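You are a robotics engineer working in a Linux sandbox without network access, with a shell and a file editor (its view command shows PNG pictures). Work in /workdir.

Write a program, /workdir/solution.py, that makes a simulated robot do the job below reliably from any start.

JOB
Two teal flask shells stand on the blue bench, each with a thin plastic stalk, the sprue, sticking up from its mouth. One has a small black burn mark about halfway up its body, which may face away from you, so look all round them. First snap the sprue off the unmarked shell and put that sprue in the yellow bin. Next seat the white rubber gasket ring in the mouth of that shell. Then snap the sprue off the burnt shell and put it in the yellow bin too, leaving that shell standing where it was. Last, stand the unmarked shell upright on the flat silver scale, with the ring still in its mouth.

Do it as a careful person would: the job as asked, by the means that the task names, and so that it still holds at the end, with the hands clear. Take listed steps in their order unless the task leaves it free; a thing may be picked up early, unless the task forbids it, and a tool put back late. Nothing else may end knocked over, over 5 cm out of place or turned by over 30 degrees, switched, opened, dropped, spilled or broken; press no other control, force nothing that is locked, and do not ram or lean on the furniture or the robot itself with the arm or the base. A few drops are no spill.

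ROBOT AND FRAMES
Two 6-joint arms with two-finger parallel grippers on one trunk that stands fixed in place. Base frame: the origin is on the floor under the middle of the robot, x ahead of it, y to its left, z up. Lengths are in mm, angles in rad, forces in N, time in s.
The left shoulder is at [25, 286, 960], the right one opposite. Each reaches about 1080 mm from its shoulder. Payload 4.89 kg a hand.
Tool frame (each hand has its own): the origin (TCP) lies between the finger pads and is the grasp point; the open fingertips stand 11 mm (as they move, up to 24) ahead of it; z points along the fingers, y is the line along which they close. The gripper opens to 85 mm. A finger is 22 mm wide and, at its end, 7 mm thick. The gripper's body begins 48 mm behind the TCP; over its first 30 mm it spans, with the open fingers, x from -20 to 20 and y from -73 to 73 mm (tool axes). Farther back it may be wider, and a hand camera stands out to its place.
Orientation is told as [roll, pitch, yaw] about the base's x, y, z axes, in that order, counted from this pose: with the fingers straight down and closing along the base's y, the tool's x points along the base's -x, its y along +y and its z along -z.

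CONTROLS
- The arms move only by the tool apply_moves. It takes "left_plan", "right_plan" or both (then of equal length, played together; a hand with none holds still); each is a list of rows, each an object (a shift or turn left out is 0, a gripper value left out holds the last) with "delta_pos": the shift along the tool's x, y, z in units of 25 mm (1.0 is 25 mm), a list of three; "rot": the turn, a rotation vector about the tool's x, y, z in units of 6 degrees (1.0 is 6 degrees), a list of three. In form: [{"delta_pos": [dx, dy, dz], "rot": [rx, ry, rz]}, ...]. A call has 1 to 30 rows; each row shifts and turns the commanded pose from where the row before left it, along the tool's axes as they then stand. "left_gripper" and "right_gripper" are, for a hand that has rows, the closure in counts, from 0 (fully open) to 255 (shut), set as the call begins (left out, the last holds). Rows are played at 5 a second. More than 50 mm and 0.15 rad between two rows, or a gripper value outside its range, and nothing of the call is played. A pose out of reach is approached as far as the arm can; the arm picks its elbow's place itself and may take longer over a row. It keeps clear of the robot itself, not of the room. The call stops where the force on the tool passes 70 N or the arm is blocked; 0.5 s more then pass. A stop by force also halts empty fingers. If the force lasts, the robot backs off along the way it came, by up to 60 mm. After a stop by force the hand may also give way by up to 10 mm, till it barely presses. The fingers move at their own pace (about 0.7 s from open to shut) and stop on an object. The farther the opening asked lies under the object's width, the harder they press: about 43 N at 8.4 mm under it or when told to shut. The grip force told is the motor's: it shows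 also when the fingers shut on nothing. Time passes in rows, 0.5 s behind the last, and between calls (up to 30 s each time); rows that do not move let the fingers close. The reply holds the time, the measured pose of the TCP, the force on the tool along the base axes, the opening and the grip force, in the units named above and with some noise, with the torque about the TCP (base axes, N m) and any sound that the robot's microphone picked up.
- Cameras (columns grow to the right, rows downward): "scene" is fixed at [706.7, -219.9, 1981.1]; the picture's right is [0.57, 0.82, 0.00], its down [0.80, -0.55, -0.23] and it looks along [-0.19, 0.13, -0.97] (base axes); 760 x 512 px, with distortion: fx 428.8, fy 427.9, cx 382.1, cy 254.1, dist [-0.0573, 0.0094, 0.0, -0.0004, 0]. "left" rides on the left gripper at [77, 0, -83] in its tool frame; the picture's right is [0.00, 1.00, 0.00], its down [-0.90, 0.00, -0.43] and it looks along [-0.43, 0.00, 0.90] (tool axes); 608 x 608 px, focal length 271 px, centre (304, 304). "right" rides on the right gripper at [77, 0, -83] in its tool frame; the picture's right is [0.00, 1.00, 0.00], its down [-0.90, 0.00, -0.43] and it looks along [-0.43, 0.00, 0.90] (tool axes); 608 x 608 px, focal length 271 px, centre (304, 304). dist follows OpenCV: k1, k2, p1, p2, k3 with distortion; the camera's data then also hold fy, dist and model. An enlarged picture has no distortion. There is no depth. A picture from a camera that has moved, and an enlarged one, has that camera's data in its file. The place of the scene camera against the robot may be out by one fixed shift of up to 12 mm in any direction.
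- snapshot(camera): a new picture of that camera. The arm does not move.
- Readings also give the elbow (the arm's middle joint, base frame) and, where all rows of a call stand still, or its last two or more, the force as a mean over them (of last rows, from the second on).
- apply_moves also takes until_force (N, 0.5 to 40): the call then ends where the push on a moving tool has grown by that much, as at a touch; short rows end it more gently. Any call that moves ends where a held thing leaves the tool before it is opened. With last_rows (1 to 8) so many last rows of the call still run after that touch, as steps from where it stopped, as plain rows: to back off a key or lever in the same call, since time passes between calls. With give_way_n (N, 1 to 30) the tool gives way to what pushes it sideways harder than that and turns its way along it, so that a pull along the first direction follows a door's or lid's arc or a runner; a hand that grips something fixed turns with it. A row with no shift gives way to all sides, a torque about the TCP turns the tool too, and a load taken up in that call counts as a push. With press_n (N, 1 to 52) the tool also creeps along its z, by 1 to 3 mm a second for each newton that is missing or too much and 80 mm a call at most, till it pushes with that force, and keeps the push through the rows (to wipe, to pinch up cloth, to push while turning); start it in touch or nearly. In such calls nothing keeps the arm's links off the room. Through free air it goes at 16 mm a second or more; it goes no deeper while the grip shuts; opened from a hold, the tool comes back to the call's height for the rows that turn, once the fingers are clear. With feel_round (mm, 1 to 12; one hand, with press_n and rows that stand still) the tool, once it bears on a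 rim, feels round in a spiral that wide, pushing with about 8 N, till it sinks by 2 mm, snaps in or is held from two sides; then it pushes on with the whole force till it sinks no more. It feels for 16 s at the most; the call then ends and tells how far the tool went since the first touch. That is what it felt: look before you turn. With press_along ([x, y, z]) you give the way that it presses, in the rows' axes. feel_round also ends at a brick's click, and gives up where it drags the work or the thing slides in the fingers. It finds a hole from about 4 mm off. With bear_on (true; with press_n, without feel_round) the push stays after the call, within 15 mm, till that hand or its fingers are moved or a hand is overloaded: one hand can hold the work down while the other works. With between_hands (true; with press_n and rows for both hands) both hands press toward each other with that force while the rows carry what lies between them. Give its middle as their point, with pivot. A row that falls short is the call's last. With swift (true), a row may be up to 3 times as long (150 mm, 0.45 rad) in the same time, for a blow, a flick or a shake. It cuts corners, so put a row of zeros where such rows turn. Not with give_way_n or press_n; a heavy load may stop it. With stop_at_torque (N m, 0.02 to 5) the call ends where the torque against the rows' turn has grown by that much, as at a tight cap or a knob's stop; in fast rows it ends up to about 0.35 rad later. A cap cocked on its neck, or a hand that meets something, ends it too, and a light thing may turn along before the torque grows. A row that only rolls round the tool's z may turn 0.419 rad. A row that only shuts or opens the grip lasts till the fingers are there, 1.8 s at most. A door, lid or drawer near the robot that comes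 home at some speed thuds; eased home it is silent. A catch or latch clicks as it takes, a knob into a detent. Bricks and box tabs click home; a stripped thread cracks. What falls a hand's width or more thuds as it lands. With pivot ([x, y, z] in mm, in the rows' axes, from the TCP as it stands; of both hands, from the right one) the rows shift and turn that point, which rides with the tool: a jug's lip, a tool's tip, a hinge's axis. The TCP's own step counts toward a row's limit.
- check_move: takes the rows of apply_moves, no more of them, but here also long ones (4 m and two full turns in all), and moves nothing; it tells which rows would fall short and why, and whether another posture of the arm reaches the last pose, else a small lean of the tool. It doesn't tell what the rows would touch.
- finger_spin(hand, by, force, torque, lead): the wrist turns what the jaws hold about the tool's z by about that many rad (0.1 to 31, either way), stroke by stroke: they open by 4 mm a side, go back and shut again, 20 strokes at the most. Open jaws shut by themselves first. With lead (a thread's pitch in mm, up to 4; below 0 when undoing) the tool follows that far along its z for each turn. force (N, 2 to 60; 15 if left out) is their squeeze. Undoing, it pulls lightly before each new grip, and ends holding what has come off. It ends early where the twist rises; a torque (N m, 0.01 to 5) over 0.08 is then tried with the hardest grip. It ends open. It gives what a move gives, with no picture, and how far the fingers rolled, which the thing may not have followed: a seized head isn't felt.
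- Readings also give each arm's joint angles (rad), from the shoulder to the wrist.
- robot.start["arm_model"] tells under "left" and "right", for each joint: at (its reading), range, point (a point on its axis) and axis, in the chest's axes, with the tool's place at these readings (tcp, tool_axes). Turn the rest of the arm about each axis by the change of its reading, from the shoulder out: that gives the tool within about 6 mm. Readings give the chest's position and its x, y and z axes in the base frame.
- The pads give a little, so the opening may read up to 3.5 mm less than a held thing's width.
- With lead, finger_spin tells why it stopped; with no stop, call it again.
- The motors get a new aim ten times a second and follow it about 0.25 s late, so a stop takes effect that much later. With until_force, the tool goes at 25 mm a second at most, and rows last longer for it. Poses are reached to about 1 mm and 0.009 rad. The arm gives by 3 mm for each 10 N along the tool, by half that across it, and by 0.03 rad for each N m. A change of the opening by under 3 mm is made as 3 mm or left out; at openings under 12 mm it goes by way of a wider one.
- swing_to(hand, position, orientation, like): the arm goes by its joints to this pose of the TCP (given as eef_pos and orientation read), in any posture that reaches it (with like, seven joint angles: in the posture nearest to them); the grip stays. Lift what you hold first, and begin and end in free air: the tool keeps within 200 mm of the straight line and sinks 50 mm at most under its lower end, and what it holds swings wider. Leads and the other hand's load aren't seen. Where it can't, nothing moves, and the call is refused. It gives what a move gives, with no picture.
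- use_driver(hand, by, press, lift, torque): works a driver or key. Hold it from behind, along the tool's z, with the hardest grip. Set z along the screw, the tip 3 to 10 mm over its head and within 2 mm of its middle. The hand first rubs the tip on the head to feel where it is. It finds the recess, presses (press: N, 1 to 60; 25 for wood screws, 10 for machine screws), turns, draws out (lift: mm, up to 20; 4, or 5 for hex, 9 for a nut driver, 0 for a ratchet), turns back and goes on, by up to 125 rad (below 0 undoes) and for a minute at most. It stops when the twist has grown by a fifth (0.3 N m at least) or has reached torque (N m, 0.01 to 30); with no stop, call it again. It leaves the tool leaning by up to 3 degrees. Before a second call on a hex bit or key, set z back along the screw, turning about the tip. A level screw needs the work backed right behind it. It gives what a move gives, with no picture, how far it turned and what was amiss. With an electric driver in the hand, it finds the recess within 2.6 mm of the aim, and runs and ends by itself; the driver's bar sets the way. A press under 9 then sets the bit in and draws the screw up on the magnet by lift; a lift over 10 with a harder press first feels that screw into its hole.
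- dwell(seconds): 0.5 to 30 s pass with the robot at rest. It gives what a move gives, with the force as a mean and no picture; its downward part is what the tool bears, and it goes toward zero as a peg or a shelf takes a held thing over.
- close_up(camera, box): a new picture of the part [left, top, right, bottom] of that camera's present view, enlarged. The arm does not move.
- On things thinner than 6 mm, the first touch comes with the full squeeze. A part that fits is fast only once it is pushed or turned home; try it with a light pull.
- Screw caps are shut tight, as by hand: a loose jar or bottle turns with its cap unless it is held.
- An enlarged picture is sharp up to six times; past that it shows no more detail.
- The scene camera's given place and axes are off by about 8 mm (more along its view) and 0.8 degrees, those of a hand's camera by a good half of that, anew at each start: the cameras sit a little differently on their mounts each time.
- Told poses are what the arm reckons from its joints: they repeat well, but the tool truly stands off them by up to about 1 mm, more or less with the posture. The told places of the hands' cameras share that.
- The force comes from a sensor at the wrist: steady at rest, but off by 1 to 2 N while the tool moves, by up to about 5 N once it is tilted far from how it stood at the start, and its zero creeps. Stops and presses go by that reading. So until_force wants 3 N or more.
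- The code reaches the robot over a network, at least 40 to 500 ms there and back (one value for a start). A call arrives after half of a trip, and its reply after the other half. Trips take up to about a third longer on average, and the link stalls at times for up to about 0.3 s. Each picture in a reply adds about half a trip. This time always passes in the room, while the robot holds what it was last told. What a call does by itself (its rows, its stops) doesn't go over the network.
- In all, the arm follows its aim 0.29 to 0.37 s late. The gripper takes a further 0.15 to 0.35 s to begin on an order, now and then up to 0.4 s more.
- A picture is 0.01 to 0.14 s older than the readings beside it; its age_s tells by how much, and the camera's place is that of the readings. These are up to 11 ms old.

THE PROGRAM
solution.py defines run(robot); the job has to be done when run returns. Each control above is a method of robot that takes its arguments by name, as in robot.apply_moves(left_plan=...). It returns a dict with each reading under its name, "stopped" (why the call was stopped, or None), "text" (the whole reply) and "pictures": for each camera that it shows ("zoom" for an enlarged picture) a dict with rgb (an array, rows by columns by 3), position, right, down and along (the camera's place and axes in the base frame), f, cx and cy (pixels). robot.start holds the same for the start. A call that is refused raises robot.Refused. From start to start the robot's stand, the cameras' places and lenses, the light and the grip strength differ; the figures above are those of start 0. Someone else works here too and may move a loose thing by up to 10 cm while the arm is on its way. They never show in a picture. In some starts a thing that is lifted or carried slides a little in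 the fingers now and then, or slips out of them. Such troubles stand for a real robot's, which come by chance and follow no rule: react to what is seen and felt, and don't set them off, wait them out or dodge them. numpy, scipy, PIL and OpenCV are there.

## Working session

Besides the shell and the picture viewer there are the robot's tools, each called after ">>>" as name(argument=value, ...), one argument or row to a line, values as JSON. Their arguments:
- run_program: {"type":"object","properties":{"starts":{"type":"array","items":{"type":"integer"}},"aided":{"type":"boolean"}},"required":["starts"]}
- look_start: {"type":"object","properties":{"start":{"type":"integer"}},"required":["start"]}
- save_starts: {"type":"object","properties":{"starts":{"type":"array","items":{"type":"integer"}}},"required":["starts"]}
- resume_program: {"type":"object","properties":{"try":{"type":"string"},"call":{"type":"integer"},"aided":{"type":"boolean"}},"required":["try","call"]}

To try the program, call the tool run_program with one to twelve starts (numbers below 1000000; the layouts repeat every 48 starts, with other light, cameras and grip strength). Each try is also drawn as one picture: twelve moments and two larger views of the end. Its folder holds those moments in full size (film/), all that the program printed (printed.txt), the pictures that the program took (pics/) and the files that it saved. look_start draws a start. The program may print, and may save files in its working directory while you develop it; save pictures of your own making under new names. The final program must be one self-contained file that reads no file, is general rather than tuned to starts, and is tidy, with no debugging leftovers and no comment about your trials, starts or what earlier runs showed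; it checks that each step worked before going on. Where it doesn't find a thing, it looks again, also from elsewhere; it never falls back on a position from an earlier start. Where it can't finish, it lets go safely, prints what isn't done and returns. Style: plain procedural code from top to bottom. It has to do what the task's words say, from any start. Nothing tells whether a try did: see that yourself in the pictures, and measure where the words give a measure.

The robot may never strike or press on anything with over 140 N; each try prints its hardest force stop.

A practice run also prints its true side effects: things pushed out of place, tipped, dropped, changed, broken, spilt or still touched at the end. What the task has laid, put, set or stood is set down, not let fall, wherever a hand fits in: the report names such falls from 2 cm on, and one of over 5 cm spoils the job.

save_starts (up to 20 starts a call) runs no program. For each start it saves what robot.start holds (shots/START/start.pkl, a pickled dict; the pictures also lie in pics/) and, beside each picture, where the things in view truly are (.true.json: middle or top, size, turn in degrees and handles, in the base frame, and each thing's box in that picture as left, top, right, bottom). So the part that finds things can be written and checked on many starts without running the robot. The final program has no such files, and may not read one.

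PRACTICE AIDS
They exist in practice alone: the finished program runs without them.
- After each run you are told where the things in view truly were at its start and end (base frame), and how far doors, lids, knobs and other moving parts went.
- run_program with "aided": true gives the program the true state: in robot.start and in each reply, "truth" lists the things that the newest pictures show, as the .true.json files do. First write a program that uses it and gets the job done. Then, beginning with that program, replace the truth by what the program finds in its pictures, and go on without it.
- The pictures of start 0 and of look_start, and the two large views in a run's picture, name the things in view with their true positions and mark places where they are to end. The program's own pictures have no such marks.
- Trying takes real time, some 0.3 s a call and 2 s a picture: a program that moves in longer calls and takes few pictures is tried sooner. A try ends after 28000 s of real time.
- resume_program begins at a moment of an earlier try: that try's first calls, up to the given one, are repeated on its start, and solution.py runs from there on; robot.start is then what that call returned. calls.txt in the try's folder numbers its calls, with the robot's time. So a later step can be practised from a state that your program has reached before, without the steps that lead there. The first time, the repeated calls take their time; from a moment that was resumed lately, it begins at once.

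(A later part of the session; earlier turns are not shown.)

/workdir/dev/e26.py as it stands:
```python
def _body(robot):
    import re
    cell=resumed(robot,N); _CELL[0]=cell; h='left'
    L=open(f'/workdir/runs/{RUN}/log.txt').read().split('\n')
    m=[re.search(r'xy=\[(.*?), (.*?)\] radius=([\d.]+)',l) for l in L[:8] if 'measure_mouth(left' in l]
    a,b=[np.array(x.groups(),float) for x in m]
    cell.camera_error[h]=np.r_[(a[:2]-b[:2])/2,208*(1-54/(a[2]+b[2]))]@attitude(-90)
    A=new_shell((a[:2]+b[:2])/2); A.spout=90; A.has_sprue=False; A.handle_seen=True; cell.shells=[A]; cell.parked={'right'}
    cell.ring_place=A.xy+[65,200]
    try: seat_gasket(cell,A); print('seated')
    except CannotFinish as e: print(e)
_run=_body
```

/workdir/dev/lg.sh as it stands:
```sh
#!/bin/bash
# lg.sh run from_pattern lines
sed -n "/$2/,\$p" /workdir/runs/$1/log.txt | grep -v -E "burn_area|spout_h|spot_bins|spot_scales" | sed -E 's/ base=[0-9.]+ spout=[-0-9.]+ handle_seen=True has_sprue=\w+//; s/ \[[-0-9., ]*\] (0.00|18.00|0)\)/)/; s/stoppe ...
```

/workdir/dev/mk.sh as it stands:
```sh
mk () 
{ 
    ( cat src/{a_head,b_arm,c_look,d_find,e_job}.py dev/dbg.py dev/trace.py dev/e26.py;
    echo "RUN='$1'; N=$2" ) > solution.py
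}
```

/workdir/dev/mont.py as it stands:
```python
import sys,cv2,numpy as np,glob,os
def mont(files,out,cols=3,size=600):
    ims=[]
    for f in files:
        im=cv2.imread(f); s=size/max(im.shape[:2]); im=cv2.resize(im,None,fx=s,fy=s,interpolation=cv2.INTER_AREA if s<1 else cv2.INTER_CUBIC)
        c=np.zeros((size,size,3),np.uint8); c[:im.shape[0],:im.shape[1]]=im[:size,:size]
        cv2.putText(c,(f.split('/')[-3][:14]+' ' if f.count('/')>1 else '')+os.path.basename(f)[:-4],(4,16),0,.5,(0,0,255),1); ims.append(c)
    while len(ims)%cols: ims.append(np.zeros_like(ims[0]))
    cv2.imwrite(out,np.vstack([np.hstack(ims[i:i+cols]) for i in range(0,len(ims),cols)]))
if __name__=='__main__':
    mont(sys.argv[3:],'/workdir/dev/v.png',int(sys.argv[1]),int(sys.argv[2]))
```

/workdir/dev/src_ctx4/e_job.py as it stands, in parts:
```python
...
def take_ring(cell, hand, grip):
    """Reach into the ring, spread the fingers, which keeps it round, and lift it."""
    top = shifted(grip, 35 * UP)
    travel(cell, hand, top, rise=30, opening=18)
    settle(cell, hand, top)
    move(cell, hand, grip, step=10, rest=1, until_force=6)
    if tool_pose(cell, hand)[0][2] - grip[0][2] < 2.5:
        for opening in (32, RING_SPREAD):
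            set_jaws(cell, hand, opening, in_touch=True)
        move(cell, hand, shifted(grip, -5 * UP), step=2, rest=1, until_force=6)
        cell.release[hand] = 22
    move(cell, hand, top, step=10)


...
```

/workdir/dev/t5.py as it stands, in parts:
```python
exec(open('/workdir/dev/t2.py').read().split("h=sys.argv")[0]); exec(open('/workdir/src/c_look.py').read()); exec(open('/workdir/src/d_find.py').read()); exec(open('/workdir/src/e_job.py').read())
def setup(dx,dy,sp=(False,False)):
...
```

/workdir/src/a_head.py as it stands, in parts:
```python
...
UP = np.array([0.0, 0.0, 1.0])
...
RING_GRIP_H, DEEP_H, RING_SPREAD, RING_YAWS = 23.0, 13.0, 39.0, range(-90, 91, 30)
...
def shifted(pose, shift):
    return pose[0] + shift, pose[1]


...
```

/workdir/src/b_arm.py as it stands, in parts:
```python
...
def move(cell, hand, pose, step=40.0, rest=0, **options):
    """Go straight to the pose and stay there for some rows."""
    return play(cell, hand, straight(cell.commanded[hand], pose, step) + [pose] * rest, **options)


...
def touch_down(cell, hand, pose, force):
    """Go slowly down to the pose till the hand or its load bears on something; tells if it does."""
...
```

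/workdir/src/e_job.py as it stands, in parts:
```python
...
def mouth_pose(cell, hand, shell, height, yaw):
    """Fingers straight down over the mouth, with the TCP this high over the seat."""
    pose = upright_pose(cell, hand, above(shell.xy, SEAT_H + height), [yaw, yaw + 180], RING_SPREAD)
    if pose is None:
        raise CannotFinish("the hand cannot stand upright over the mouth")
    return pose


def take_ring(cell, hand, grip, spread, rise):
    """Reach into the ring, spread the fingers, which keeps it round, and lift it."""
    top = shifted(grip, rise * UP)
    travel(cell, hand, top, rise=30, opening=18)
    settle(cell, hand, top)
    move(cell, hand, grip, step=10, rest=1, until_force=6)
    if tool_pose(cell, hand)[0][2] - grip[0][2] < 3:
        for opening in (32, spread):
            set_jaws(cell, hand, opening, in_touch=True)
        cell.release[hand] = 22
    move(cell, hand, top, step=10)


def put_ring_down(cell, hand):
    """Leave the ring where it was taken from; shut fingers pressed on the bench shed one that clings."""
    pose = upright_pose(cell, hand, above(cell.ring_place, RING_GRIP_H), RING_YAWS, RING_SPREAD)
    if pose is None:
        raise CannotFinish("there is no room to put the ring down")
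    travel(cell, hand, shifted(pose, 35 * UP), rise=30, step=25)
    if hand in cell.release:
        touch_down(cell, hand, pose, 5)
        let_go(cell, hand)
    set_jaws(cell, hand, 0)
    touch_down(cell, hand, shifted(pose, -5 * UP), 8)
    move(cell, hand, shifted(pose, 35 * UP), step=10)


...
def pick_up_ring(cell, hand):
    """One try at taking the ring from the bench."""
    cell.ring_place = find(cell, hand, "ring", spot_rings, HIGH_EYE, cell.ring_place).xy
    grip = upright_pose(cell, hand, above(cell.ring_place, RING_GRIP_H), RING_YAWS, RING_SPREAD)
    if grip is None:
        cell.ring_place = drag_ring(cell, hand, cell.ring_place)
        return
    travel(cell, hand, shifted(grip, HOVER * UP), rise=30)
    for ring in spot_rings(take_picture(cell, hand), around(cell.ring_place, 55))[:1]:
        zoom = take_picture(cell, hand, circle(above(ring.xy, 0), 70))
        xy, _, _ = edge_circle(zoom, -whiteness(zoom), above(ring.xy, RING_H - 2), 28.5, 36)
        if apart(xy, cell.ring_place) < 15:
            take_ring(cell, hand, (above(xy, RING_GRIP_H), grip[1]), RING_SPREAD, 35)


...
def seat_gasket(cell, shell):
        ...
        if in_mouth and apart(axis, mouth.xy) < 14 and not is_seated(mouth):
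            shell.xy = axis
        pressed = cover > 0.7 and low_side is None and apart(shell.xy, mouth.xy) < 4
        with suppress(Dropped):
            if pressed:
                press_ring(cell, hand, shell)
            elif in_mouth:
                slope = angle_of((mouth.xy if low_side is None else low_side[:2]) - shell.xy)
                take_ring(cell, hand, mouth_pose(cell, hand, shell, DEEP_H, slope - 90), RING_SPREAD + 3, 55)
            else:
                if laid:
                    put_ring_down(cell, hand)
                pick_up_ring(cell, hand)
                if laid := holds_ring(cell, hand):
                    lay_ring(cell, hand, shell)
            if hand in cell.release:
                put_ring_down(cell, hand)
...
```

```bash
cd /workdir; dev/lg.sh 046_start34 "measure_m" 70 120 | grep -E "truth|take_ring|put_ring|lay_ring|press_r|is_seated|touch"; grep -n "" runs/021_start11/log.txt | sed -n 1,8p | cut -c1-120; tail -2 runs/044_start30/calls.txt runs/038_start30/calls.txt; . dev/mk.sh; mk 021_start11 11
```

```text
 256.7 c4 is_seated({xy=[578.5, 202.6] radius=25.98}) -> False
 264.3 c8    truth gasket ring [581.0, 201.0, 1074.0] None None
 269.5 c10    truth gasket ring [579.0, 202.0, 1074.0] None None
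 271.1 c11    truth untrimmed flask shell [583.0, 179.0, 903.0] -91.0 0
 271.1 c11    truth gasket ring [580.0, 204.0, 1121.0] None None
 273.4 c11 take_ring(left ([585.1, 200.6, 1080.0],M) 42.00 55) -> None
 273.4 c12    truth gasket ring [581.0, 204.0, 1217.0] None None
 275.4 c13    truth gasket ring [646.0, 406.0, 853.0] None None
 282.5 c14    truth gasket ring [645.0, 406.0, 766.0] None None
 286.3 c16 !! ['touch 13
 286.3 c16    truth gasket ring [646.0, 406.0, 736.0] None None
 293.0 c18 touch_down(left ([650.1, 400.6, 743.0],M) 5) -> True at [651.0, 401.5, 747.2]
 293.0 c19    truth gasket ring [651.0, 416.0, 724.0] None None
 295.1 c20    truth gasket ring [648.0, 417.0, 724.0] None None
 299.3 c22 !! ['touch 4
 304.1 c25 !! ['touch 3
 308.8 c28 !! ['touch 3
 313.4 c31 !! ['touch 3
 318.2 c33 touch_down(left ([650.1, 400.6, 738.0],M) 8) -> False at [651.3, 402.7, 746.1]
 318.2 c34    truth gasket ring [645.0, 421.0, 723.0] None None
 320.1 c34 put_ring_down(left) -> None
 343.5 c47 !! ['touch 5
 349.6 c50    truth gasket ring [644.0, 422.0, 757.0] None None
 351.5 c50 take_ring(left ([645.2, 422.7, 743.0],M) 39.00 35) -> None
 351.5 c52    truth gasket ring [644.0, 422.0, 1211.0] None None
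 355.6 c53    truth gasket ring [622.0, 270.0, 1171.0] None None
 358.1 c56    truth gasket ring [621.0, 270.0, 1210.0] None None
 361.0 c57    truth gasket ring [583.0, 204.0, 1106.0] None None
 366.7 c59    truth gasket ring [582.0, 203.0, 1093.0] None None
 368.9 c60    truth gasket ring [583.0, 203.0, 1073.0] None None
 380.1 c62    truth gasket ring [583.0, 204.0, 1074.0] None None
 390.0 c64 lay_ring(left {xy=[583.7, 204.1]}) -> None
 393.8 c68 is_seated({xy=[583.2, 204.0] radius=25.63}) -> False
 447.8 c93 press_ring(left {xy=[583.7, 204.1]}) -> None
 451.6 c97 is_seated({xy=[583.0, 204.5] radius=25.64}) -> True
1:   6.7 c3 find(left shell 555.00 [588.0, 204.0] 347.00) -> {xy=[582.6, 208.6] yaw=0 score=0.47}
2:   6.7 c4 measure_mouth(left [582.6, 208.6] 0.00) -> {xy=[583.3, 208.1] radius=27.79}
3:   6.7 c4 spout_heading(pic [583.3, 208.1] 0.00) -> 90.50
4:  15.4 c7 find(left shell 555.00 [583.3, 208.1] 347.00) -> {xy=[585.9, 196.7] yaw=0 score=0.47}
5:  15.4 c8 measure_mouth(left [585.9, 196.7] 0.00) -> {xy=[585.2, 194.0] radius=27.61}
6:  15.4 c8 spout_heading(pic [585.2, 194.0] 0.00) -> 90.00
7:  15.4 c8 calibrate(left {xy=[584.3, 201.1] base=0.00 spout=90.00 handle_seen=True has_sprue=True}) -> None
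8:  22.6 c10 burn_area(pic {xy=[584.3, 201.1] base=0.00 spout=90.00 handle_seen=True has_sprue=True}) -> 0tail: option used in invalid context -- 2
```

>>> resume_program(
  try="021_start11",
  call=92,
  aided=true,
)

```text
start 11: the program ran to its end; ended at 277 s after 50 calls; force stops 1, the hardest at 70 N; side effects: shell is still touched; untrimmed flask shell was let fall 5 cm into its place; picture: runs/047_start11/film.png
truly, at the start (base frame, mm): untrimmed flask shell middle [585.0, 176.0, 903.0], turned -90.0 degrees; sprue middle [585.0, 200.0, 1102.0], turned -90.0 degrees; sample bin middle [580.0, -50.0, 782.0], turned 0.0 degrees; gasket ring middle [650.0, 400.0, 723.0]; shell top [585.0, 200.0, 1067.0], turned -90.0 degrees; flask shell with a black burn mark middle [585.0, -324.0, 903.0], turned -90.0 degrees; sprue middle [585.0, -300.0, 1102.0], turned -90.0 degrees; bench scale middle [840.0, -190.0, 729.0], turned -90.0 degrees
truly, at the end (base frame, mm): untrimmed flask shell middle [635.0, 386.0, 903.0], turned -134.0 degrees; sprue middle [546.0, -67.0, 727.0], turned 176.0 degrees; sample bin middle [580.0, -50.0, 782.0], turned 0.0 degrees; gasket ring middle [682.0, 404.0, 723.0]; shell top [652.0, 403.0, 1067.0], turned -134.0 degrees; flask shell with a black burn mark middle [585.0, -324.0, 903.0], turned -90.0 degrees; sprue middle [585.0, -300.0, 1102.0], turned -90.0 degrees; bench scale middle [840.0, -190.0, 729.0], turned -90.0 degrees; white rag middle [745.0, 612.0, 724.0], its own corners [[758.0, 694.0, 728.0], [802.0, 549.0, 722.0], [718.0, 539.0, 724.0], [683.0, 662.0, 723.0]], 91% lying open; power switch of the foil press middle [934.0, 255.0, 785.0], turned to 90.0 degrees (shut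 0.0, open 90.0); gasket tray middle [815.0, 170.0, 731.0], turned -90.0 degrees
truly, parts that move: power switch of the foil press turns from 0 (shut) to 90 (open) degrees: 90 at the start, 90 to 90 on the way, 90 at the end; air valve of the foil press turns from 90 (shut) to 0 (open) degrees: 0 at the start, 0 to 0 on the way, 0 at the end; stamp button of the foil press slides from 0 (shut) to 6 (open) mm: -0 at the start, -0 to -0 on the way, -0 at the end; dwell switch of the foil press turns from 0 (shut) to 90 (open) degrees: 0 at the start, 0 to 0 on the way, 0 at the end; stop button of the foil press slides from 0 (shut) to 6 (open) mm: -0 at the start, -0 to -0 on the way, -0 at the end; bench scale tare button slides from 0 (shut) to 2 (open) mm: -0 at the start, -0 to -0 on the way, -0 at the end; heat switch of the foil press turns from 0 (shut) to 90 (open) degrees: 90 at the start, 90 to 90 on the way, 90 at the end; heated die of the foil press slides from 0 (shut) to 56 (open) mm: -0 at the start, -0 to -0 on the way, -0 at the end
c 50 ['stopped in row 23 (left hand): the force on the tool passed its limit at 70 N (the readings are from after the stop); the commanded pose is now the measured one']
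the arm met something on its way
t 276.6 {'snap_sprue': 0, 'pick_up_ring': 0, 'take_ring': 2, 'put_ring_down': 2, 'press_ring': 0, 'carry_shell': 0, 'look_round': 0, 'find_bin': 0, 'find': 2}
```

```bash
cd /workdir; dev/lg.sh 047_start11 "measure_m" 70 120 | grep -E "truth|take_ring|put_ring|lay_ring|press_r|fit|across|touch" | head -40; grep -h "touch_down" runs/036_start3[0567]/log.txt | tail -3 | cut -c1-150; python3 dev/mont.py 3 400 $(ls runs/047_start11/pics/*_zoom.png | tail -2)
```

```text
 197.8 c5 gasket_fit({xy=[584.1, 202.1] radius=26.95}) -> {cover=0.42 xy=[584.3, 202.6] radius=31.78 misfit=3.81}
 197.8 c5 across_bore({xy=[584.1, 202.1] radius=26.95}) -> [582.4, 198.4, 1067.0]
 197.8 c5 gasket_fit({xy=[584.1, 202.1] radius=26.95}) -> {cover=0.42 xy=[584.3, 202.6] radius=31.78 misfit=3.81}
 210.3 c13    truth gasket ring [588.0, 210.0, 1075.0] None None
 211.6 c14    truth untrimmed flask shell [579.0, 194.0, 903.0] -91.0 0
 211.6 c14    truth gasket ring [587.0, 226.0, 1078.0] None None
 213.5 c14 take_ring(left ([584.2, 201.0, 1080.0],M) 42.00 55) -> None
 228.5 c19 touch_down(left ([649.2, 401.0, 743.0],M) 5) -> False at [648.7, 401.9, 742.5]
 232.6 c23 !! ['touch 2
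 236.1 c26 !! ['touch 2
 239.7 c29 !! ['touch 2
 243.3 c32 !! ['touch 2
 247.0 c34 touch_down(left ([649.2, 401.0, 738.0],M) 8) -> False at [648.1, 401.6, 743.3]
 248.5 c35 put_ring_down(left) -> None
 253.8 c39 gasket_fit({xy=[578.0, 219.6] radius=27.08}) -> {cover=0.16 xy=[576.5, 217.7] radius=28.89 misfit=4.39}
 253.8 c39 across_bore({xy=[578.0, 219.6] radius=27.08}) -> [572.2, 214.2, 1067.0]
 267.3 c48    truth untrimmed flask shell [573.0, 206.0, 952.0] -92.0 4
 267.3 c48    truth gasket ring [587.0, 228.0, 1126.0] None None
 269.3 c48 take_ring(left ([578.0, 219.6, 1080.0],M) 42.00 55) -> None
 269.3 c49    truth untrimmed flask shell [575.0, 208.0, 1046.0] -92.0 4
 269.3 c49    truth gasket ring [587.0, 228.0, 1221.0] None None
 270.8 c50    truth untrimmed flask shell [635.0, 386.0, 903.0] -134.0 0
 270.8 c50    truth gasket ring [682.0, 404.0, 723.0] None None
 276.6 c50 put_ring_down RAISED CannotFinish('the arm met something on its way')
 142.8 c73 touch_down(left ([622.3, -94.6, 776.0],M) 3) -> True at [622.3, -94.4, 802.0]
 332.0 c182 touch_down(left ([622.6, -77.7, 775.1],M) 3) -> True at [622.5, -78.1, 806.2]
 391.2 c212 touch_down(right ([888.6, -241.2, 1081.0],M) 4) -> True at [888.5, -241.1, 1091.7]
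```

View /workdir/dev/v.png

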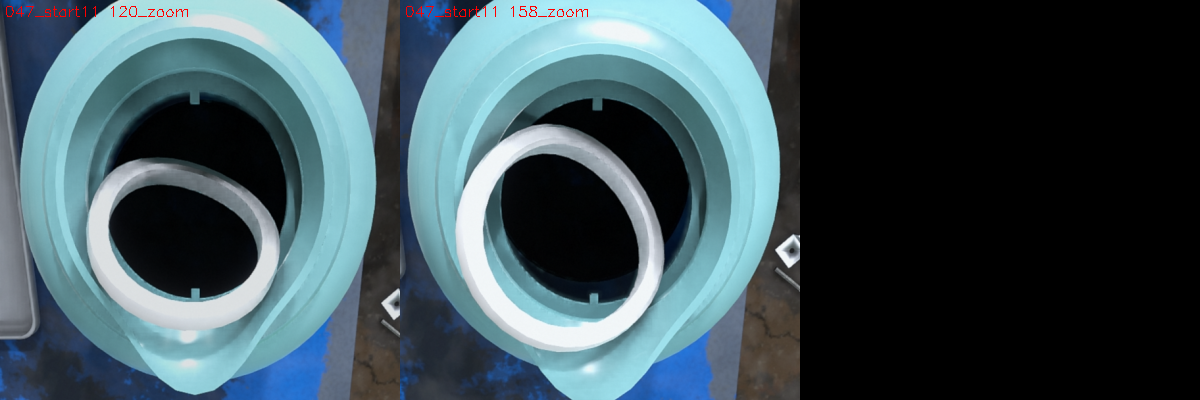

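```bash
cd /workdir; python3 - <<'EOF'
s=open('src/e_job.py').read()
s=s.replace("mouth_pose(cell, hand, shell, DEEP_H, slope - 90), RING_SPREAD + 3, 55)","mouth_pose(cell, hand, shell, RING_GRIP_H, slope), RING_SPREAD + 5)")
s=s.replace("top = shifted(grip, rise * UP)","top = shifted(grip, 35 * UP)").replace("grip, spread, rise):","grip, spread):").replace("RING_SPREAD, 35)","RING_SPREAD)")
s=s.replace("""    touch_down(cell, hand, shifted(pose, -5 * UP), 8)
""","""    move(cell, hand, shifted(pose, -4 * UP), step=3, rest=2, until_force=12)
""")
open('src/e_job.py','w').write(s)
EOF
. dev/mk.sh; mk 021_start11 11
```

```text
(no output)
```

>>> resume_program(
  try="021_start11",
  call=92,
  aided=true,
)

```text
start 11: the program ran to its end; ended at 432 s after 125 calls; force stops 0; side effects: none; picture: runs/048_start11/film.png
truly, at the start (base frame, mm): untrimmed flask shell middle [585.0, 176.0, 903.0], turned -90.0 degrees; sprue middle [585.0, 200.0, 1102.0], turned -90.0 degrees; sample bin middle [580.0, -50.0, 782.0], turned 0.0 degrees; gasket ring middle [650.0, 400.0, 723.0]; shell top [585.0, 200.0, 1067.0], turned -90.0 degrees; flask shell with a black burn mark middle [585.0, -324.0, 903.0], turned -90.0 degrees; sprue middle [585.0, -300.0, 1102.0], turned -90.0 degrees; bench scale middle [840.0, -190.0, 729.0], turned -90.0 degrees
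truly, at the end (base frame, mm): untrimmed flask shell middle [585.0, 180.0, 903.0], turned -90.0 degrees; sprue middle [546.0, -67.0, 727.0], turned 176.0 degrees; sample bin middle [580.0, -50.0, 782.0], turned 0.0 degrees; gasket ring middle [585.0, 204.0, 1071.0]; shell top [585.0, 204.0, 1067.0], turned -90.0 degrees; flask shell with a black burn mark middle [585.0, -324.0, 903.0], turned -90.0 degrees; sprue middle [585.0, -300.0, 1102.0], turned -90.0 degrees; bench scale middle [840.0, -190.0, 729.0], turned -90.0 degrees
truly, parts that move: power switch of the foil press turns from 0 (shut) to 90 (open) degrees: 90 at the start, 90 to 90 on the way, 90 at the end; heat switch of the foil press turns from 0 (shut) to 90 (open) degrees: 90 at the start, 90 to 90 on the way, 90 at the end; dwell switch of the foil press turns from 0 (shut) to 90 (open) degrees: 0 at the start, 0 to 0 on the way, 0 at the end; stamp button of the foil press slides from 0 (shut) to 6 (open) mm: -0 at the start, -0 to -0 on the way, -0 at the end; stop button of the foil press slides from 0 (shut) to 6 (open) mm: -0 at the start, -0 to -0 on the way, -0 at the end
seated
t 431.4 {'snap_sprue': 0, 'pick_up_ring': 2, 'take_ring': 3, 'put_ring_down': 2, 'drag_ring': 1, 'carry_shell': 0, 'look_round': 0, 'find_bin': 0, 'find': 9}
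```

```bash
cd /workdir; dev/lg.sh 048_start11 "measure_m" 170 120 | grep -E "truth|take_ring|put_ring|lay_ring|press_r|across|is_seated" | head -50;  . dev/mk.sh; mk 036_start34 34
```

```text
 197.9 c5 across_bore({xy=[584.0, 202.1] radius=26.95}) -> [582.4, 198.4, 1067.0]
 197.9 c5 is_seated({xy=[584.0, 202.1] radius=26.95}) -> False
 204.2 c9    truth gasket ring [585.0, 209.0, 1075.0] None None
 211.5 c11    truth gasket ring [582.0, 216.0, 1084.0] None None
 213.1 c11 take_ring(left ([584.2, 201.0, 1090.0],M) 44.00) -> None
 213.1 c12    truth gasket ring [581.0, 211.0, 1077.0] None None
 233.8 c20 put_ring_down(left) -> None
 251.6 c30 across_bore({xy=[584.0, 204.0] radius=26.94}) -> [587.7, 195.9, 1067.0]
 251.6 c30 is_seated({xy=[584.0, 204.0] radius=26.94}) -> False
 263.0 c37    truth gasket ring [582.0, 210.0, 1080.0] None None
 265.6 c39    truth gasket ring [582.0, 209.0, 1110.0] None None
 267.2 c39 take_ring(left ([584.2, 201.0, 1090.0],M) 44.00) -> None
 267.2 c40    truth gasket ring [581.0, 209.0, 1216.0] None None
 269.0 c41    truth gasket ring [648.0, 411.0, 852.0] None None
 275.7 c42    truth gasket ring [648.0, 411.0, 765.0] None None
 278.9 c44    truth gasket ring [645.0, 412.0, 731.0] None None
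 284.7 c47    truth gasket ring [644.0, 413.0, 725.0] None None
 287.0 c48    truth gasket ring [643.0, 411.0, 724.0] None None
 294.3 c50    truth gasket ring [640.0, 407.0, 740.0] None None
 295.8 c50 put_ring_down(left) -> None
 295.8 c51    truth gasket ring [695.0, 305.0, 723.0] None None
 301.9 c54 across_bore({xy=[583.7, 204.1] radius=27.10}) -> None
 318.8 c63    truth gasket ring [711.0, 341.0, 723.0] None None
 329.4 c68 across_bore({xy=[583.6, 204.5] radius=26.77}) -> None
 347.3 c79    truth gasket ring [709.0, 343.0, 723.0] None None
 350.0 c81    truth gasket ring [710.0, 342.0, 757.0] None None
 351.5 c81 take_ring(left ([709.6, 343.7, 743.0],M) 39.00) -> None
 351.5 c83    truth gasket ring [710.0, 341.0, 1211.0] None None
 354.8 c84    truth gasket ring [621.0, 270.0, 1173.0] None None
 356.8 c87    truth gasket ring [621.0, 270.0, 1211.0] None None
 358.4 c88    truth gasket ring [583.0, 205.0, 1107.0] None None
 363.8 c90    truth gasket ring [583.0, 205.0, 1094.0] None None
 365.1 c91    truth gasket ring [583.0, 205.0, 1072.0] None None
 385.0 c95 lay_ring(left {xy=[583.7, 204.8]}) -> None
 388.9 c99 across_bore({xy=[583.8, 204.6] radius=24.48}) -> None
 388.9 c99 is_seated({xy=[583.8, 204.6] radius=24.48}) -> False
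 428.3 c121 press_ring(left {xy=[583.7, 204.8]}) -> None
 431.4 c125 is_seated({xy=[584.1, 205.0] radius=25.57}) -> True
```

>>> resume_program(
  try="036_start34",
  call=112,
  aided=true,
)

```text
start 34: the program ran to its end; ended at 427 s after 79 calls; force stops 0; side effects: none; picture: runs/049_start34/film.png
truly, at the start (base frame, mm): untrimmed flask shell middle [585.0, 176.0, 903.0], turned -90.0 degrees; sprue middle [585.0, 200.0, 1102.0], turned -90.0 degrees; sample bin middle [580.0, -50.0, 782.0], turned 0.0 degrees; gasket ring middle [650.0, 400.0, 723.0]; shell top [585.0, 200.0, 1067.0], turned -90.0 degrees; flask shell with a black burn mark middle [585.0, -324.0, 903.0], turned -90.0 degrees; sprue middle [585.0, -300.0, 1102.0], turned -90.0 degrees; bench scale middle [840.0, -190.0, 729.0], turned -90.0 degrees
truly, at the end (base frame, mm): untrimmed flask shell middle [585.0, 177.0, 903.0], turned -90.0 degrees; sprue middle [546.0, -67.0, 727.0], turned 176.0 degrees; sample bin middle [580.0, -50.0, 782.0], turned 0.0 degrees; gasket ring middle [585.0, 201.0, 1070.0]; shell top [585.0, 201.0, 1067.0], turned -90.0 degrees; flask shell with a black burn mark middle [585.0, -324.0, 903.0], turned -90.0 degrees; sprue middle [585.0, -300.0, 1102.0], turned -90.0 degrees; bench scale middle [840.0, -190.0, 729.0], turned -90.0 degrees
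truly, parts that move: power switch of the foil press turns from 0 (shut) to 90 (open) degrees: 90 at the start, 90 to 90 on the way, 90 at the end; heat switch of the foil press turns from 0 (shut) to 90 (open) degrees: 90 at the start, 90 to 90 on the way, 90 at the end; dwell switch of the foil press turns from 0 (shut) to 90 (open) degrees: 0 at the start, 0 to 0 on the way, 0 at the end
seated
t 425.1 {'snap_sprue': 0, 'take_ring': 2, 'put_ring_down': 1, 'carry_shell': 0, 'look_round': 0, 'find_bin': 0, 'find': 6}
```

```bash
cd /workdir; dev/lg.sh 049_start34 "measure_m" 170 120 | grep -E "truth|take_ring|put_ring|lay_ring|press_r|across|is_seated" | head -50
```

```text
 256.7 c4 across_bore({xy=[578.7, 202.5] radius=25.96}) -> None
 256.7 c4 is_seated({xy=[578.7, 202.5] radius=25.96}) -> False
 271.3 c10    truth gasket ring [583.0, 202.0, 1111.0] None None
 273.2 c10 take_ring(left ([585.1, 200.6, 1090.0],M) 44.00) -> None
 273.2 c11    truth gasket ring [583.0, 202.0, 1217.0] None None
 275.3 c12    truth gasket ring [649.0, 400.0, 852.0] None None
 282.3 c13    truth gasket ring [649.0, 400.0, 765.0] None None
 286.2 c15    truth gasket ring [648.0, 400.0, 729.0] None None
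 289.8 c16    truth gasket ring [648.0, 401.0, 723.0] None None
 298.4 c19 put_ring_down(left) -> None
 305.0 c23 across_bore({xy=[584.3, 200.6] radius=26.99}) -> None
 328.5 c35    truth gasket ring [648.0, 402.0, 755.0] None None
 330.4 c35 take_ring(left ([648.7, 401.9, 743.0],M) 39.00) -> None
 330.4 c37    truth gasket ring [648.0, 403.0, 1210.0] None None
 334.6 c38    truth gasket ring [652.0, 162.0, 1172.0] None None
 337.7 c41    truth gasket ring [651.0, 162.0, 1210.0] None None
 340.6 c42    truth gasket ring [585.0, 200.0, 1106.0] None None
 346.1 c45    truth gasket ring [584.0, 201.0, 1093.0] None None
 348.2 c46    truth gasket ring [584.0, 200.0, 1071.0] None None
 369.1 c50 lay_ring(left {xy=[584.2, 200.8]}) -> None
 372.9 c54 across_bore({xy=[584.2, 201.6] radius=25.37}) -> None
 372.9 c54 is_seated({xy=[584.2, 201.6] radius=25.37}) -> True
 421.3 c75 press_ring(left {xy=[584.2, 201.6]}) -> None
 425.1 c79 is_seated({xy=[584.6, 202.4] radius=25.51}) -> True
```

```bash
cd /workdir && ls && wc -l src/*.py && cat build.sh && cat src/a_head.py src/b_arm.py
```

```text
__pycache__
build.sh
dev
pics
runs
shots
solution.py
src
start0
  114 src/a_head.py
  292 src/b_arm.py
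   74 src/c_look.py
  245 src/d_find.py
  583 src/e_job.py
 1308 total
#!/bin/bash
cd /workdir; cat src/a_head.py src/b_arm.py src/c_look.py src/d_find.py src/e_job.py "$@" > solution.py; python3 -m py_compile solution.py; wc -l solution.py
"""Trim two flask shells, seat a gasket in the unmarked one and stand it on the scale.

Lengths are in mm and in the base frame; angles are in degrees unless said otherwise.
A pose is a pair (position, rotation matrix whose columns are the tool's axes).
"""
import itertools
from contextlib import suppress
from types import SimpleNamespace

import cv2
import numpy as np
from scipy import ndimage
from scipy.optimize import least_squares
from scipy.spatial.transform import Rotation

# The bench and the things on it; their heights count from the bench top.
BENCH_Z, BENCH_FRONT = 720.0, 500.0
BENCH_AREA = (750.0, 0.0), (330.0, 720.0)
BODY_R, COLLAR_R, BORE_R = 74.0, 37.0, 27.0
SEAT_H, RIM_H, SPRUE_FOOT_H, SPRUE_TOP_H = 347.0, 365.0, 343.0, 421.0
HANDLE_R, HANDLE_H, HANDLE_WIDTH, STALK_WIDTH = 118.0, 258.0, 26.0, 6.5
RING_OUT_R, RING_IN_R, RING_H = 31.8, 25.5, 7.0
BIN_SIZE, BIN_H = (233.0, 148.0), 125.0
SCALE_SIZE, SCALE_H = (220.0, 170.0), 18.0

# The robot.
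HANDS = ("left", "right")
JOINTS = [0, 1, 3, 4, 5, 6]
FINGERS_DOWN = np.diag([-1.0, 1.0, -1.0])
CAMERA_IN_TOOL = np.array([77.0, 0.0, -83.0])
CAMERA_AXES = np.transpose([[0.0, 1.0, 0.0], [-0.903, 0.0, -0.43], [-0.43, 0.0, 0.903]])
FULL_OPEN = 85.0
TRAVEL_Z = BENCH_Z + SPRUE_TOP_H + 90
STILL_ROW = {"delta_pos": [0.0, 0.0, 0.0], "rot": [0.0, 0.0, 0.0]}
UP = np.array([0.0, 0.0, 1.0])

# How the work is done; heights count from the bench top.
TRIES = 4
HIGH_EYE, SIDE_EYE, SCALE_EYE = 555.0, 530.0, 420.0
SWEEP = [np.array([x, y]) for x in (600.0, 780.0) for y in (300.0, 50.0, -200.0, -450.0)]
CARRY_H, HOVER = 45.0, 100.0
RING_GRIP_H, DEEP_H, RING_SPREAD, RING_YAWS = 23.0, 13.0, 39.0, range(-90, 91, 30)


class CannotFinish(Exception):
    """A step has failed and there is nothing left to try."""


class Dropped(Exception):
    """What a hand was carrying has left it."""


# ---------------------------------------------------------------- geometry

def heading(angle):
    """Level unit vector at this angle from the base's x."""
    return np.array([np.cos(np.radians(angle)), np.sin(np.radians(angle)), 0.0])


def angle_of(vector):
    return np.degrees(np.arctan2(vector[1], vector[0]))


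def above(xy, height):
    """The point at this height over the bench."""
    return np.array([xy[0], xy[1], BENCH_Z + height])


def turn(axis, angle):
    return Rotation.from_rotvec(np.asarray(axis) * np.radians(angle)).as_matrix()


def turn_between(start, end):
    """Rotation vector (rad), in the axes of start, that leads to end."""
    return Rotation.from_matrix(start.T @ end).as_rotvec()


def attitude(yaw, lean=0.0, toward=0.0):
    """Fingers down and turned by yaw, then leant so that they point toward a heading."""
    return turn(heading(toward - 90), lean) @ turn(UP, yaw) @ FINGERS_DOWN


def swung(pose, pivot, axis, angle):
    """The pose turned about an axis through the pivot."""
    rotation = turn(axis, angle)
    return pivot + rotation @ (pose[0] - pivot), rotation @ pose[1]


def shifted(pose, shift):
    return pose[0] + shift, pose[1]


def backed(pose, distance):
    """The pose drawn back along the fingers."""
    return shifted(pose, -distance * pose[1][:, 2])


def apart(first, second):
    """Level distance between two places."""
    return np.linalg.norm(np.asarray(first)[:2] - np.asarray(second)[:2])


def straight(start, end, step=40.0):
    """Poses along the straight way from start (left out) to end, each within a row of the last."""
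    shift, spin = end[0] - start[0], turn_between(start[1], end[1])
    count = int(np.ceil(max(np.linalg.norm(shift) / step, np.linalg.norm(spin) / (step / 300), 1)))
    return [(start[0] + shift * t, start[1] @ Rotation.from_rotvec(spin * t).as_matrix())
            for t in np.arange(1, count + 1) / count]


def tip_reach(opening):
    """How far the fingertips stand ahead of the TCP at this opening."""
    return 24.0 - 13.0 * (opening / FULL_OPEN) ** 2.6


# ---------------------------------------------------------------- arm model and clearance

def other_hand(hand):
    return HANDS[hand == "left"]


def hand_for(place):
    """The hand on whose side a place lies."""
    return "left" if place[1] > 0 else "right"


def forward(cell, hand, joints):
    """Tool pose, and each joint's point and axis, at these joint angles (rad)."""
    model = cell.arms[hand]
    rotation, origin = cell.chest_axes, cell.chest
    points, axes = [], []
    for j in JOINTS:
        point, axis = np.array(model["point"][j]), np.array(model["axis"][j])
        points.append(rotation @ point + origin)
        axes.append(rotation @ axis)
        step = cv2.Rodrigues(axis * (joints[j] - model["at"][j]))[0]
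        origin, rotation = origin + rotation @ (point - step @ point), rotation @ step
    pose = rotation @ model["tcp"] + origin, rotation @ np.transpose(model["tool_axes"])
    return pose, np.array(points), np.array(axes)


def inverse(cell, hand, pose, seed=None):
    """Joint angles for the pose, well away from limits and singular postures; else None."""
    model = cell.arms[hand]
    joints = np.array(model["at"] if seed is None else seed, float)
    low, high = np.transpose(model["range"]) + [[0.1], [-0.1]]
    low[[3, 5]], high[[3, 5]] = (0.3, 0.35), (2.5, 2.8)
    for _ in range(40):
        (position, rotation), points, axes = forward(cell, hand, joints)
        error = np.r_[(pose[0] - position) / 300, rotation @ turn_between(rotation, pose[1])]
        if np.linalg.norm(error) < 1e-3:
            if seed is None:
                joints[6] = (joints[6] + np.pi) % (2 * np.pi) - np.pi
            return joints if low[6] < joints[6] < high[6] else None
        jacobian = np.vstack([np.cross(axes, position - points).T / 300, axes.T])
        step = jacobian.T @ np.linalg.solve(jacobian @ jacobian.T + 1e-3 * np.eye(6), error)
        joints[JOINTS] += step / max(1.0, np.abs(step[:5]).max() / 0.3, abs(step[5]))
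        joints[JOINTS[:5]] = np.clip(joints, low, high)[JOINTS[:5]]
    return None


def arm_balls(cell, hand, joints, opening):
    """Rows of (x, y, z, radius) that cover the arm, the gripper's body and the camera."""
    (position, rotation), points, axes = forward(cell, hand, joints)
    elbow, wrist_1, wrist_2, flange = points[2:]
    wrist_3 = flange - rotation[:, 2] * 100
    links = [(elbow, wrist_1, 45, 9), (wrist_1 + 0.15 * (wrist_1 - wrist_2), wrist_2, 44, 4),
             (wrist_2 + 0.2 * (wrist_2 - wrist_3), wrist_3, 44, 4),
             (wrist_3 - rotation[:, 2] * 20, position - rotation[:, 2] * 105, 42, 5)]
    balls = [np.c_[np.linspace(a, b, count), np.full(count, radius)] for a, b, radius, count in links]
    knuckle = 43 + 10 * opening / FULL_OPEN
    gripper = np.array([[0, 0, -75, 28], [0, knuckle, -62, 22], [0, -knuckle, -62, 22],
                        [0, knuckle - 12, -38, 20], [0, 12 - knuckle, -38, 20],
                        [*CAMERA_IN_TOOL, 24], [55, 0, -105, 24]], float)
    gripper[:, :3] = gripper[:, :3] @ rotation.T + position
    return np.vstack(balls + [gripper])


def box_distance(excess):
    """Signed distance from a solid, given by how much each coordinate exceeds its bounds."""
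    return np.linalg.norm(np.maximum(excess, 0), axis=-1) + np.minimum(excess.max(axis=-1), 0)


def shell_distance(shell, points):
    local = (points - above(shell.xy, shell.base)) @ turn(UP, shell.spout)
    radius, height = np.hypot(local[:, 0], local[:, 1]), local[:, 2]
    drums = [(BODY_R + 2, 285), (62, 310), (51, 328), (COLLAR_R, RIM_H)]
    if shell.has_sprue:
        drums.append((5, SPRUE_TOP_H))
    boxes = [((-100, 0, 188), (28, 15, 84)), ((40, 0, 357), (13, 20, 8))]
    parts = [box_distance(np.c_[radius - r, height - top]) for r, top in drums]
    parts += [box_distance(np.abs(local - middle) - half) for middle, half in boxes]
    return np.min(parts, axis=0)


def bin_distance(tub, points):
    local = (points - above(tub.xy, 0)) @ turn(UP, tub.yaw)
    wall = box_distance(np.abs(local[:, :2]) - np.array(BIN_SIZE) / 2 + 4)
    return box_distance(np.c_[np.abs(wall) - 4, local[:, 2] - BIN_H])


def gap(cell, hand, balls):
    """Least distance of a hand's balls from the bench, the bin, the shells and the other arm."""
    points = balls[:, :3]
    parts = [points[:, 2] - BENCH_Z] + [shell_distance(shell, points) for shell in cell.shells]
    other = cell.standing[other_hand(hand)]
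    parts.append((np.linalg.norm(points[:, None] - other[:, :3], axis=2) - other[:, 3]).min(axis=1))
    if cell.bin is not None:
        parts.append(bin_distance(cell.bin, points))
    return (np.min(parts, axis=0) - balls[:, 3]).min()


def clearance(cell, hand, poses, opening=FULL_OPEN, seed=None):
    """Least clearance of the arm over a run of poses; -inf if it cannot follow them."""
    least = np.inf
    for pose in poses:
        seed = inverse(cell, hand, pose, seed)
        if seed is None:
            return -np.inf
        least = min(least, gap(cell, hand, arm_balls(cell, hand, seed, opening)))
    return least


def overhead(cell, hand, pose, seed=None):
    """The pose lifted to travelling height, leant outward if the reach calls for it."""
    position = np.r_[pose[0][:2], max(pose[0][2], TRAVEL_Z)]
    outward = angle_of(position - cell.shoulder[hand])
    for lean in (0, 10, 20, 30, 40):
        lifted = position, turn(heading(outward - 90), lean) @ pose[1]
        if inverse(cell, hand, lifted, seed) is not None:
            return lifted
    return None


def way_down(cell, hand, pose, rise):
    """Poses from travelling height to the pose, of which the last rise mm are plumb."""
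    near = shifted(pose, rise * UP)
    top = overhead(cell, hand, near)
    if top is None:
        return None
    return [top] + straight(top, near) + straight(near, pose)


def best_pose(cell, hand, options, rise, opening, enough=25.0):
    """Of (pose, cost) options, the one that best trades its cost against clearance."""
    best, best_score = None, -np.inf
    for pose, cost in sorted(options, key=lambda option: option[1]):
        if enough - cost <= best_score:
            break
        room = clearance(cell, hand, [pose], opening)
        if room < 3 or min(room, enough) - cost <= best_score:
            continue
        way = way_down(cell, hand, pose, rise)
        room = clearance(cell, hand, way, opening) if way else -np.inf
        if room >= 3 and min(room, enough) - cost > best_score:
            best, best_score = pose, min(room, enough) - cost
    return best


# ---------------------------------------------------------------- moving

def tool_pose(cell, hand):
    rotation = Rotation.from_euler("xyz", cell.reading[hand + "_orientation"]).as_matrix()
    return np.array(cell.reading[hand + "_eef_pos"], float), rotation @ FINGERS_DOWN


def joints_of(cell, hand):
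    return np.array(cell.reading[hand + "_joint angles"], float)


def opening_of(cell, hand):
    return cell.reading[hand + "_gripper_width"]


def play(cell, hand, poses, opening=None, in_touch=False, **options):
    """Lead the hand through the poses; returns the reply's text, and why it stopped if it did.

    Rows count from the commanded pose, so that is tracked, and tied to the measured one
    whenever the hand is free.
    """
    rows, last = [], cell.commanded[hand]
    for pose in poses:
        rows.append({"delta_pos": (last[1].T @ (pose[0] - last[0]) / 25).tolist(),
                     "rot": (turn_between(last[1], pose[1]) / np.radians(6)).tolist()})
        last = pose
    if opening is not None:
        options[hand + "_gripper"] = int(round(255 * max(1 - opening / FULL_OPEN, 0)))
    text, stopped = "", None
    for first in range(0, len(rows), 30):
        cell.reading = cell.robot.apply_moves(**{hand + "_plan": rows[first:first + 30]}, **options)
        text, stopped = text + cell.reading["text"], cell.reading["stopped"]
        if stopped:
            break
    if stopped or not in_touch:
        position, rotation = tool_pose(cell, hand)
        error = turn_between(last[1], rotation)
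        trust = 1.0 if np.linalg.norm(error) > 0.02 else 0.3
        last = position, last[1] @ Rotation.from_rotvec(error * trust).as_matrix()
    cell.commanded[hand] = last
    cell.standing[hand] = arm_balls(cell, hand, joints_of(cell, hand), opening_of(cell, hand))
    if hand in cell.release and (opening_of(cell, hand) < 3 or "left the tool" in (stopped or "")):
        del cell.release[hand]
        cell.dropped_at = last[0][:2]
        raise Dropped
    return text, stopped


def move(cell, hand, pose, step=40.0, rest=0, **options):
    """Go straight to the pose and stay there for some rows."""
    return play(cell, hand, straight(cell.commanded[hand], pose, step) + [pose] * rest, **options)


def settle(cell, hand, pose, tolerance=0.6):
    """Take out what is left of the position error."""
    for _ in range(3):
        if np.linalg.norm(tool_pose(cell, hand)[0] - pose[0]) < tolerance:
            return
        move(cell, hand, pose, rest=1)


def set_jaws(cell, hand, opening, **options):
    return play(cell, hand, [cell.commanded[hand]], opening=opening, **options)


def steady_force(cell, hand):
    cell.reading = cell.robot.dwell(seconds=0.8)
    return np.array(cell.reading[hand + "_ft_force"])


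def touch_down(cell, hand, pose, force):
    """Go slowly down to the pose till the hand or its load bears on something; tells if it does."""
    free = steady_force(cell, hand)[2]
    for _ in range(TRIES):
        if not move(cell, hand, pose, step=3, until_force=force)[1]:
            return False
        move(cell, hand, shifted(cell.commanded[hand], -1.5 * UP), in_touch=True)
        if steady_force(cell, hand)[2] - free > 0.6 * force:
            return True
    return False


def let_go(cell, hand):
    set_jaws(cell, hand, cell.release.pop(hand), in_touch=True)


def by_joints(cell, hand, start, end, step):
    """Poses along the even turn of the joints from one pose to another."""
    first, last = inverse(cell, hand, start), inverse(cell, hand, end)
    if first is None or last is None:
        return straight(start, end, step)
    marks = [forward(cell, hand, joints)[0] for joints in np.linspace(first, last, 60)]
    poses, last_kept = [], start
    for mark, following in zip(marks[1:], marks[2:]):
        if len(straight(last_kept, following, step)) > 1:
            poses += straight(last_kept, mark, step)
            last_kept = mark
    return poses + straight(last_kept, end, step)


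def go_unhindered(cell, hand, poses, opening=None):
    if play(cell, hand, poses, opening=opening)[1]:
        raise CannotFinish("the arm met something on its way")


def travel(cell, hand, pose, rise=0.0, step=40.0, opening=None):
    """Go to the pose over the top of things, or directly where there is ample room."""
    cell.parked.discard(hand)
    start = cell.commanded[hand]
    poses = by_joints(cell, hand, start, pose, step)
    fingers = np.array([[*position, 95.0] for position, _ in poses])
    if min(gap(cell, hand, fingers), clearance(cell, hand, poses[::2]) - 40) < 0:
        top, down = overhead(cell, hand, start), way_down(cell, hand, pose, rise)
        if top is None or down is None:
            raise CannotFinish("a place is out of reach")
        if start[0][2] < top[0][2] - 1:
            go_unhindered(cell, hand, straight(start, top, step))
        poses = straight(cell.commanded[hand], top, step) + by_joints(cell, hand, top, down[0], step)
        for mark in down[1:]:
            poses += straight(poses[-1], mark, step)
    go_unhindered(cell, hand, poses, opening)
    settle(cell, hand, pose, tolerance=3.0)


def park(cell, *hands):
    """Draw each hand back to its own side, clear of the bench and of the other arm."""
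    for hand in hands:
        if hand not in cell.parked:
            place = np.array([340.0, 1.3 * cell.shoulder[hand][1], TRAVEL_Z + 60])
            travel(cell, hand, (place, attitude(0)))
            cell.parked.add(hand)


def new_cell(robot):
    """All that the steps know and share; release holds, for each laden hand, the opening that frees it."""
    start = robot.start
    cell = SimpleNamespace(robot=robot, reading=start, arms=start["arm_model"],
                           chest=np.array(start["chest position"]),
                           chest_axes=np.transpose(start["chest axes"]),
                           shells=[], bin=None, ring_place=None, dropped_at=None,
                           parked=set(), release={},
                           camera_error={hand: np.zeros(3) for hand in HANDS})
    cell.commanded = {hand: tool_pose(cell, hand) for hand in HANDS}
    cell.shoulder = {hand: forward(cell, hand, joints_of(cell, hand))[1][0] for hand in HANDS}
    cell.standing = {hand: arm_balls(cell, hand, joints_of(cell, hand), FULL_OPEN) for hand in HANDS}
    return cell
```

```bash
cd /workdir && cat src/c_look.py
```

```text
# ---------------------------------------------------------------- cameras

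def camera_axes(picture):
    return np.transpose([picture["right"], picture["down"], picture["along"]])


def project(picture, points):
    """Column and row of each point in the picture."""
    local = (points - np.asarray(picture["position"])) @ camera_axes(picture)
    flat = local[..., :2] / np.maximum(local[..., 2:], 1.0)
    k1, k2 = picture.get("dist", (0.0, 0.0))[:2]
    square = np.minimum((flat ** 2).sum(axis=-1, keepdims=True), 2.0)
    focal = picture["f"], picture.get("fy", picture["f"])
    return flat * (1 + k1 * square + k2 * square ** 2) * focal + (picture["cx"], picture["cy"])


def sample(picture, image, points):
    """The values of an image, laid over the picture, at these points; nan outside it."""
    columns, rows = np.moveaxis(project(picture, points), -1, 0)
    return ndimage.map_coordinates(np.float32(image), [rows, columns], order=1, cval=np.nan)


def hand_camera(cell, hand, pose):
    """What the hand's camera data would be with the tool at this pose."""
    right, down, along = (pose[1] @ CAMERA_AXES).T
    return {**cell.robot.start["pictures"][hand], "position": pose[0] + pose[1] @ CAMERA_IN_TOOL,
            "right": right, "down": down, "along": along}


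def take_picture(cell, hand, points=None):
    """A picture from the hand, enlarged to span the points if they are given."""
    pose = tool_pose(cell, hand)
    if points is None:
        picture = cell.robot.snapshot(camera=hand)["pictures"][hand]
    else:
        camera = hand_camera(cell, hand, pose)
        pixels = np.clip(project(camera, points).reshape(-1, 2), 0, camera["rgb"].shape[1::-1])
        box = [int(value) for value in np.r_[pixels.min(axis=0), pixels.max(axis=0)]]
        picture = cell.robot.close_up(camera=hand, box=box)["pictures"]["zoom"]
    return {**picture, "position": picture["position"] - pose[1] @ cell.camera_error[hand]}


def view_pose(cell, hand, eye, target, yaws=range(0, 360, 15), leans=(0, 15, 30, 45)):
    """A pose with the camera at the eye and the target clear of the fingers, or None."""
    outward, options = angle_of(eye - cell.shoulder[hand]), []
    for yaw, lean in itertools.product(yaws, leans):
        rotation = attitude(yaw, lean, outward)
        sight = (target - eye) @ rotation @ CAMERA_AXES
        across, down = abs(sight[0]) / max(sight[2], 1.0), sight[1] / max(sight[2], 1.0)
        between_fingers = hand not in cell.release and across < 0.16 and -0.05 <= down < 0.36
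        if between_fingers or (across < 0.7 and -0.65 < down < -0.05):
            spin = np.linalg.norm(turn_between(cell.commanded[hand][1], rotation))
            pose = eye - rotation @ CAMERA_IN_TOOL, rotation
            options.append((pose, 0.3 * lean + 2 * spin + 15 * across))
    return best_pose(cell, hand, options, 0.0, FULL_OPEN, enough=45.0)


def aim(cell, hand, eyes, target, **limits):
    """Bring the hand's camera to the first of the eyes that it can reach; tells whether it did."""
    park(cell, other_hand(hand))
    for eye in eyes:
        pose = view_pose(cell, hand, eye, target, **limits)
        if pose is not None:
            travel(cell, hand, pose, opening=None if hand in cell.release else FULL_OPEN)
            return True
    return False


def circle(centre, radius, count=36):
    """Points of a level circle; a run of radii gives one circle for each."""
    rim = np.array([heading(angle) for angle in np.arange(count) * 360 / count])
    return centre + np.multiply.outer(radius, rim)
```

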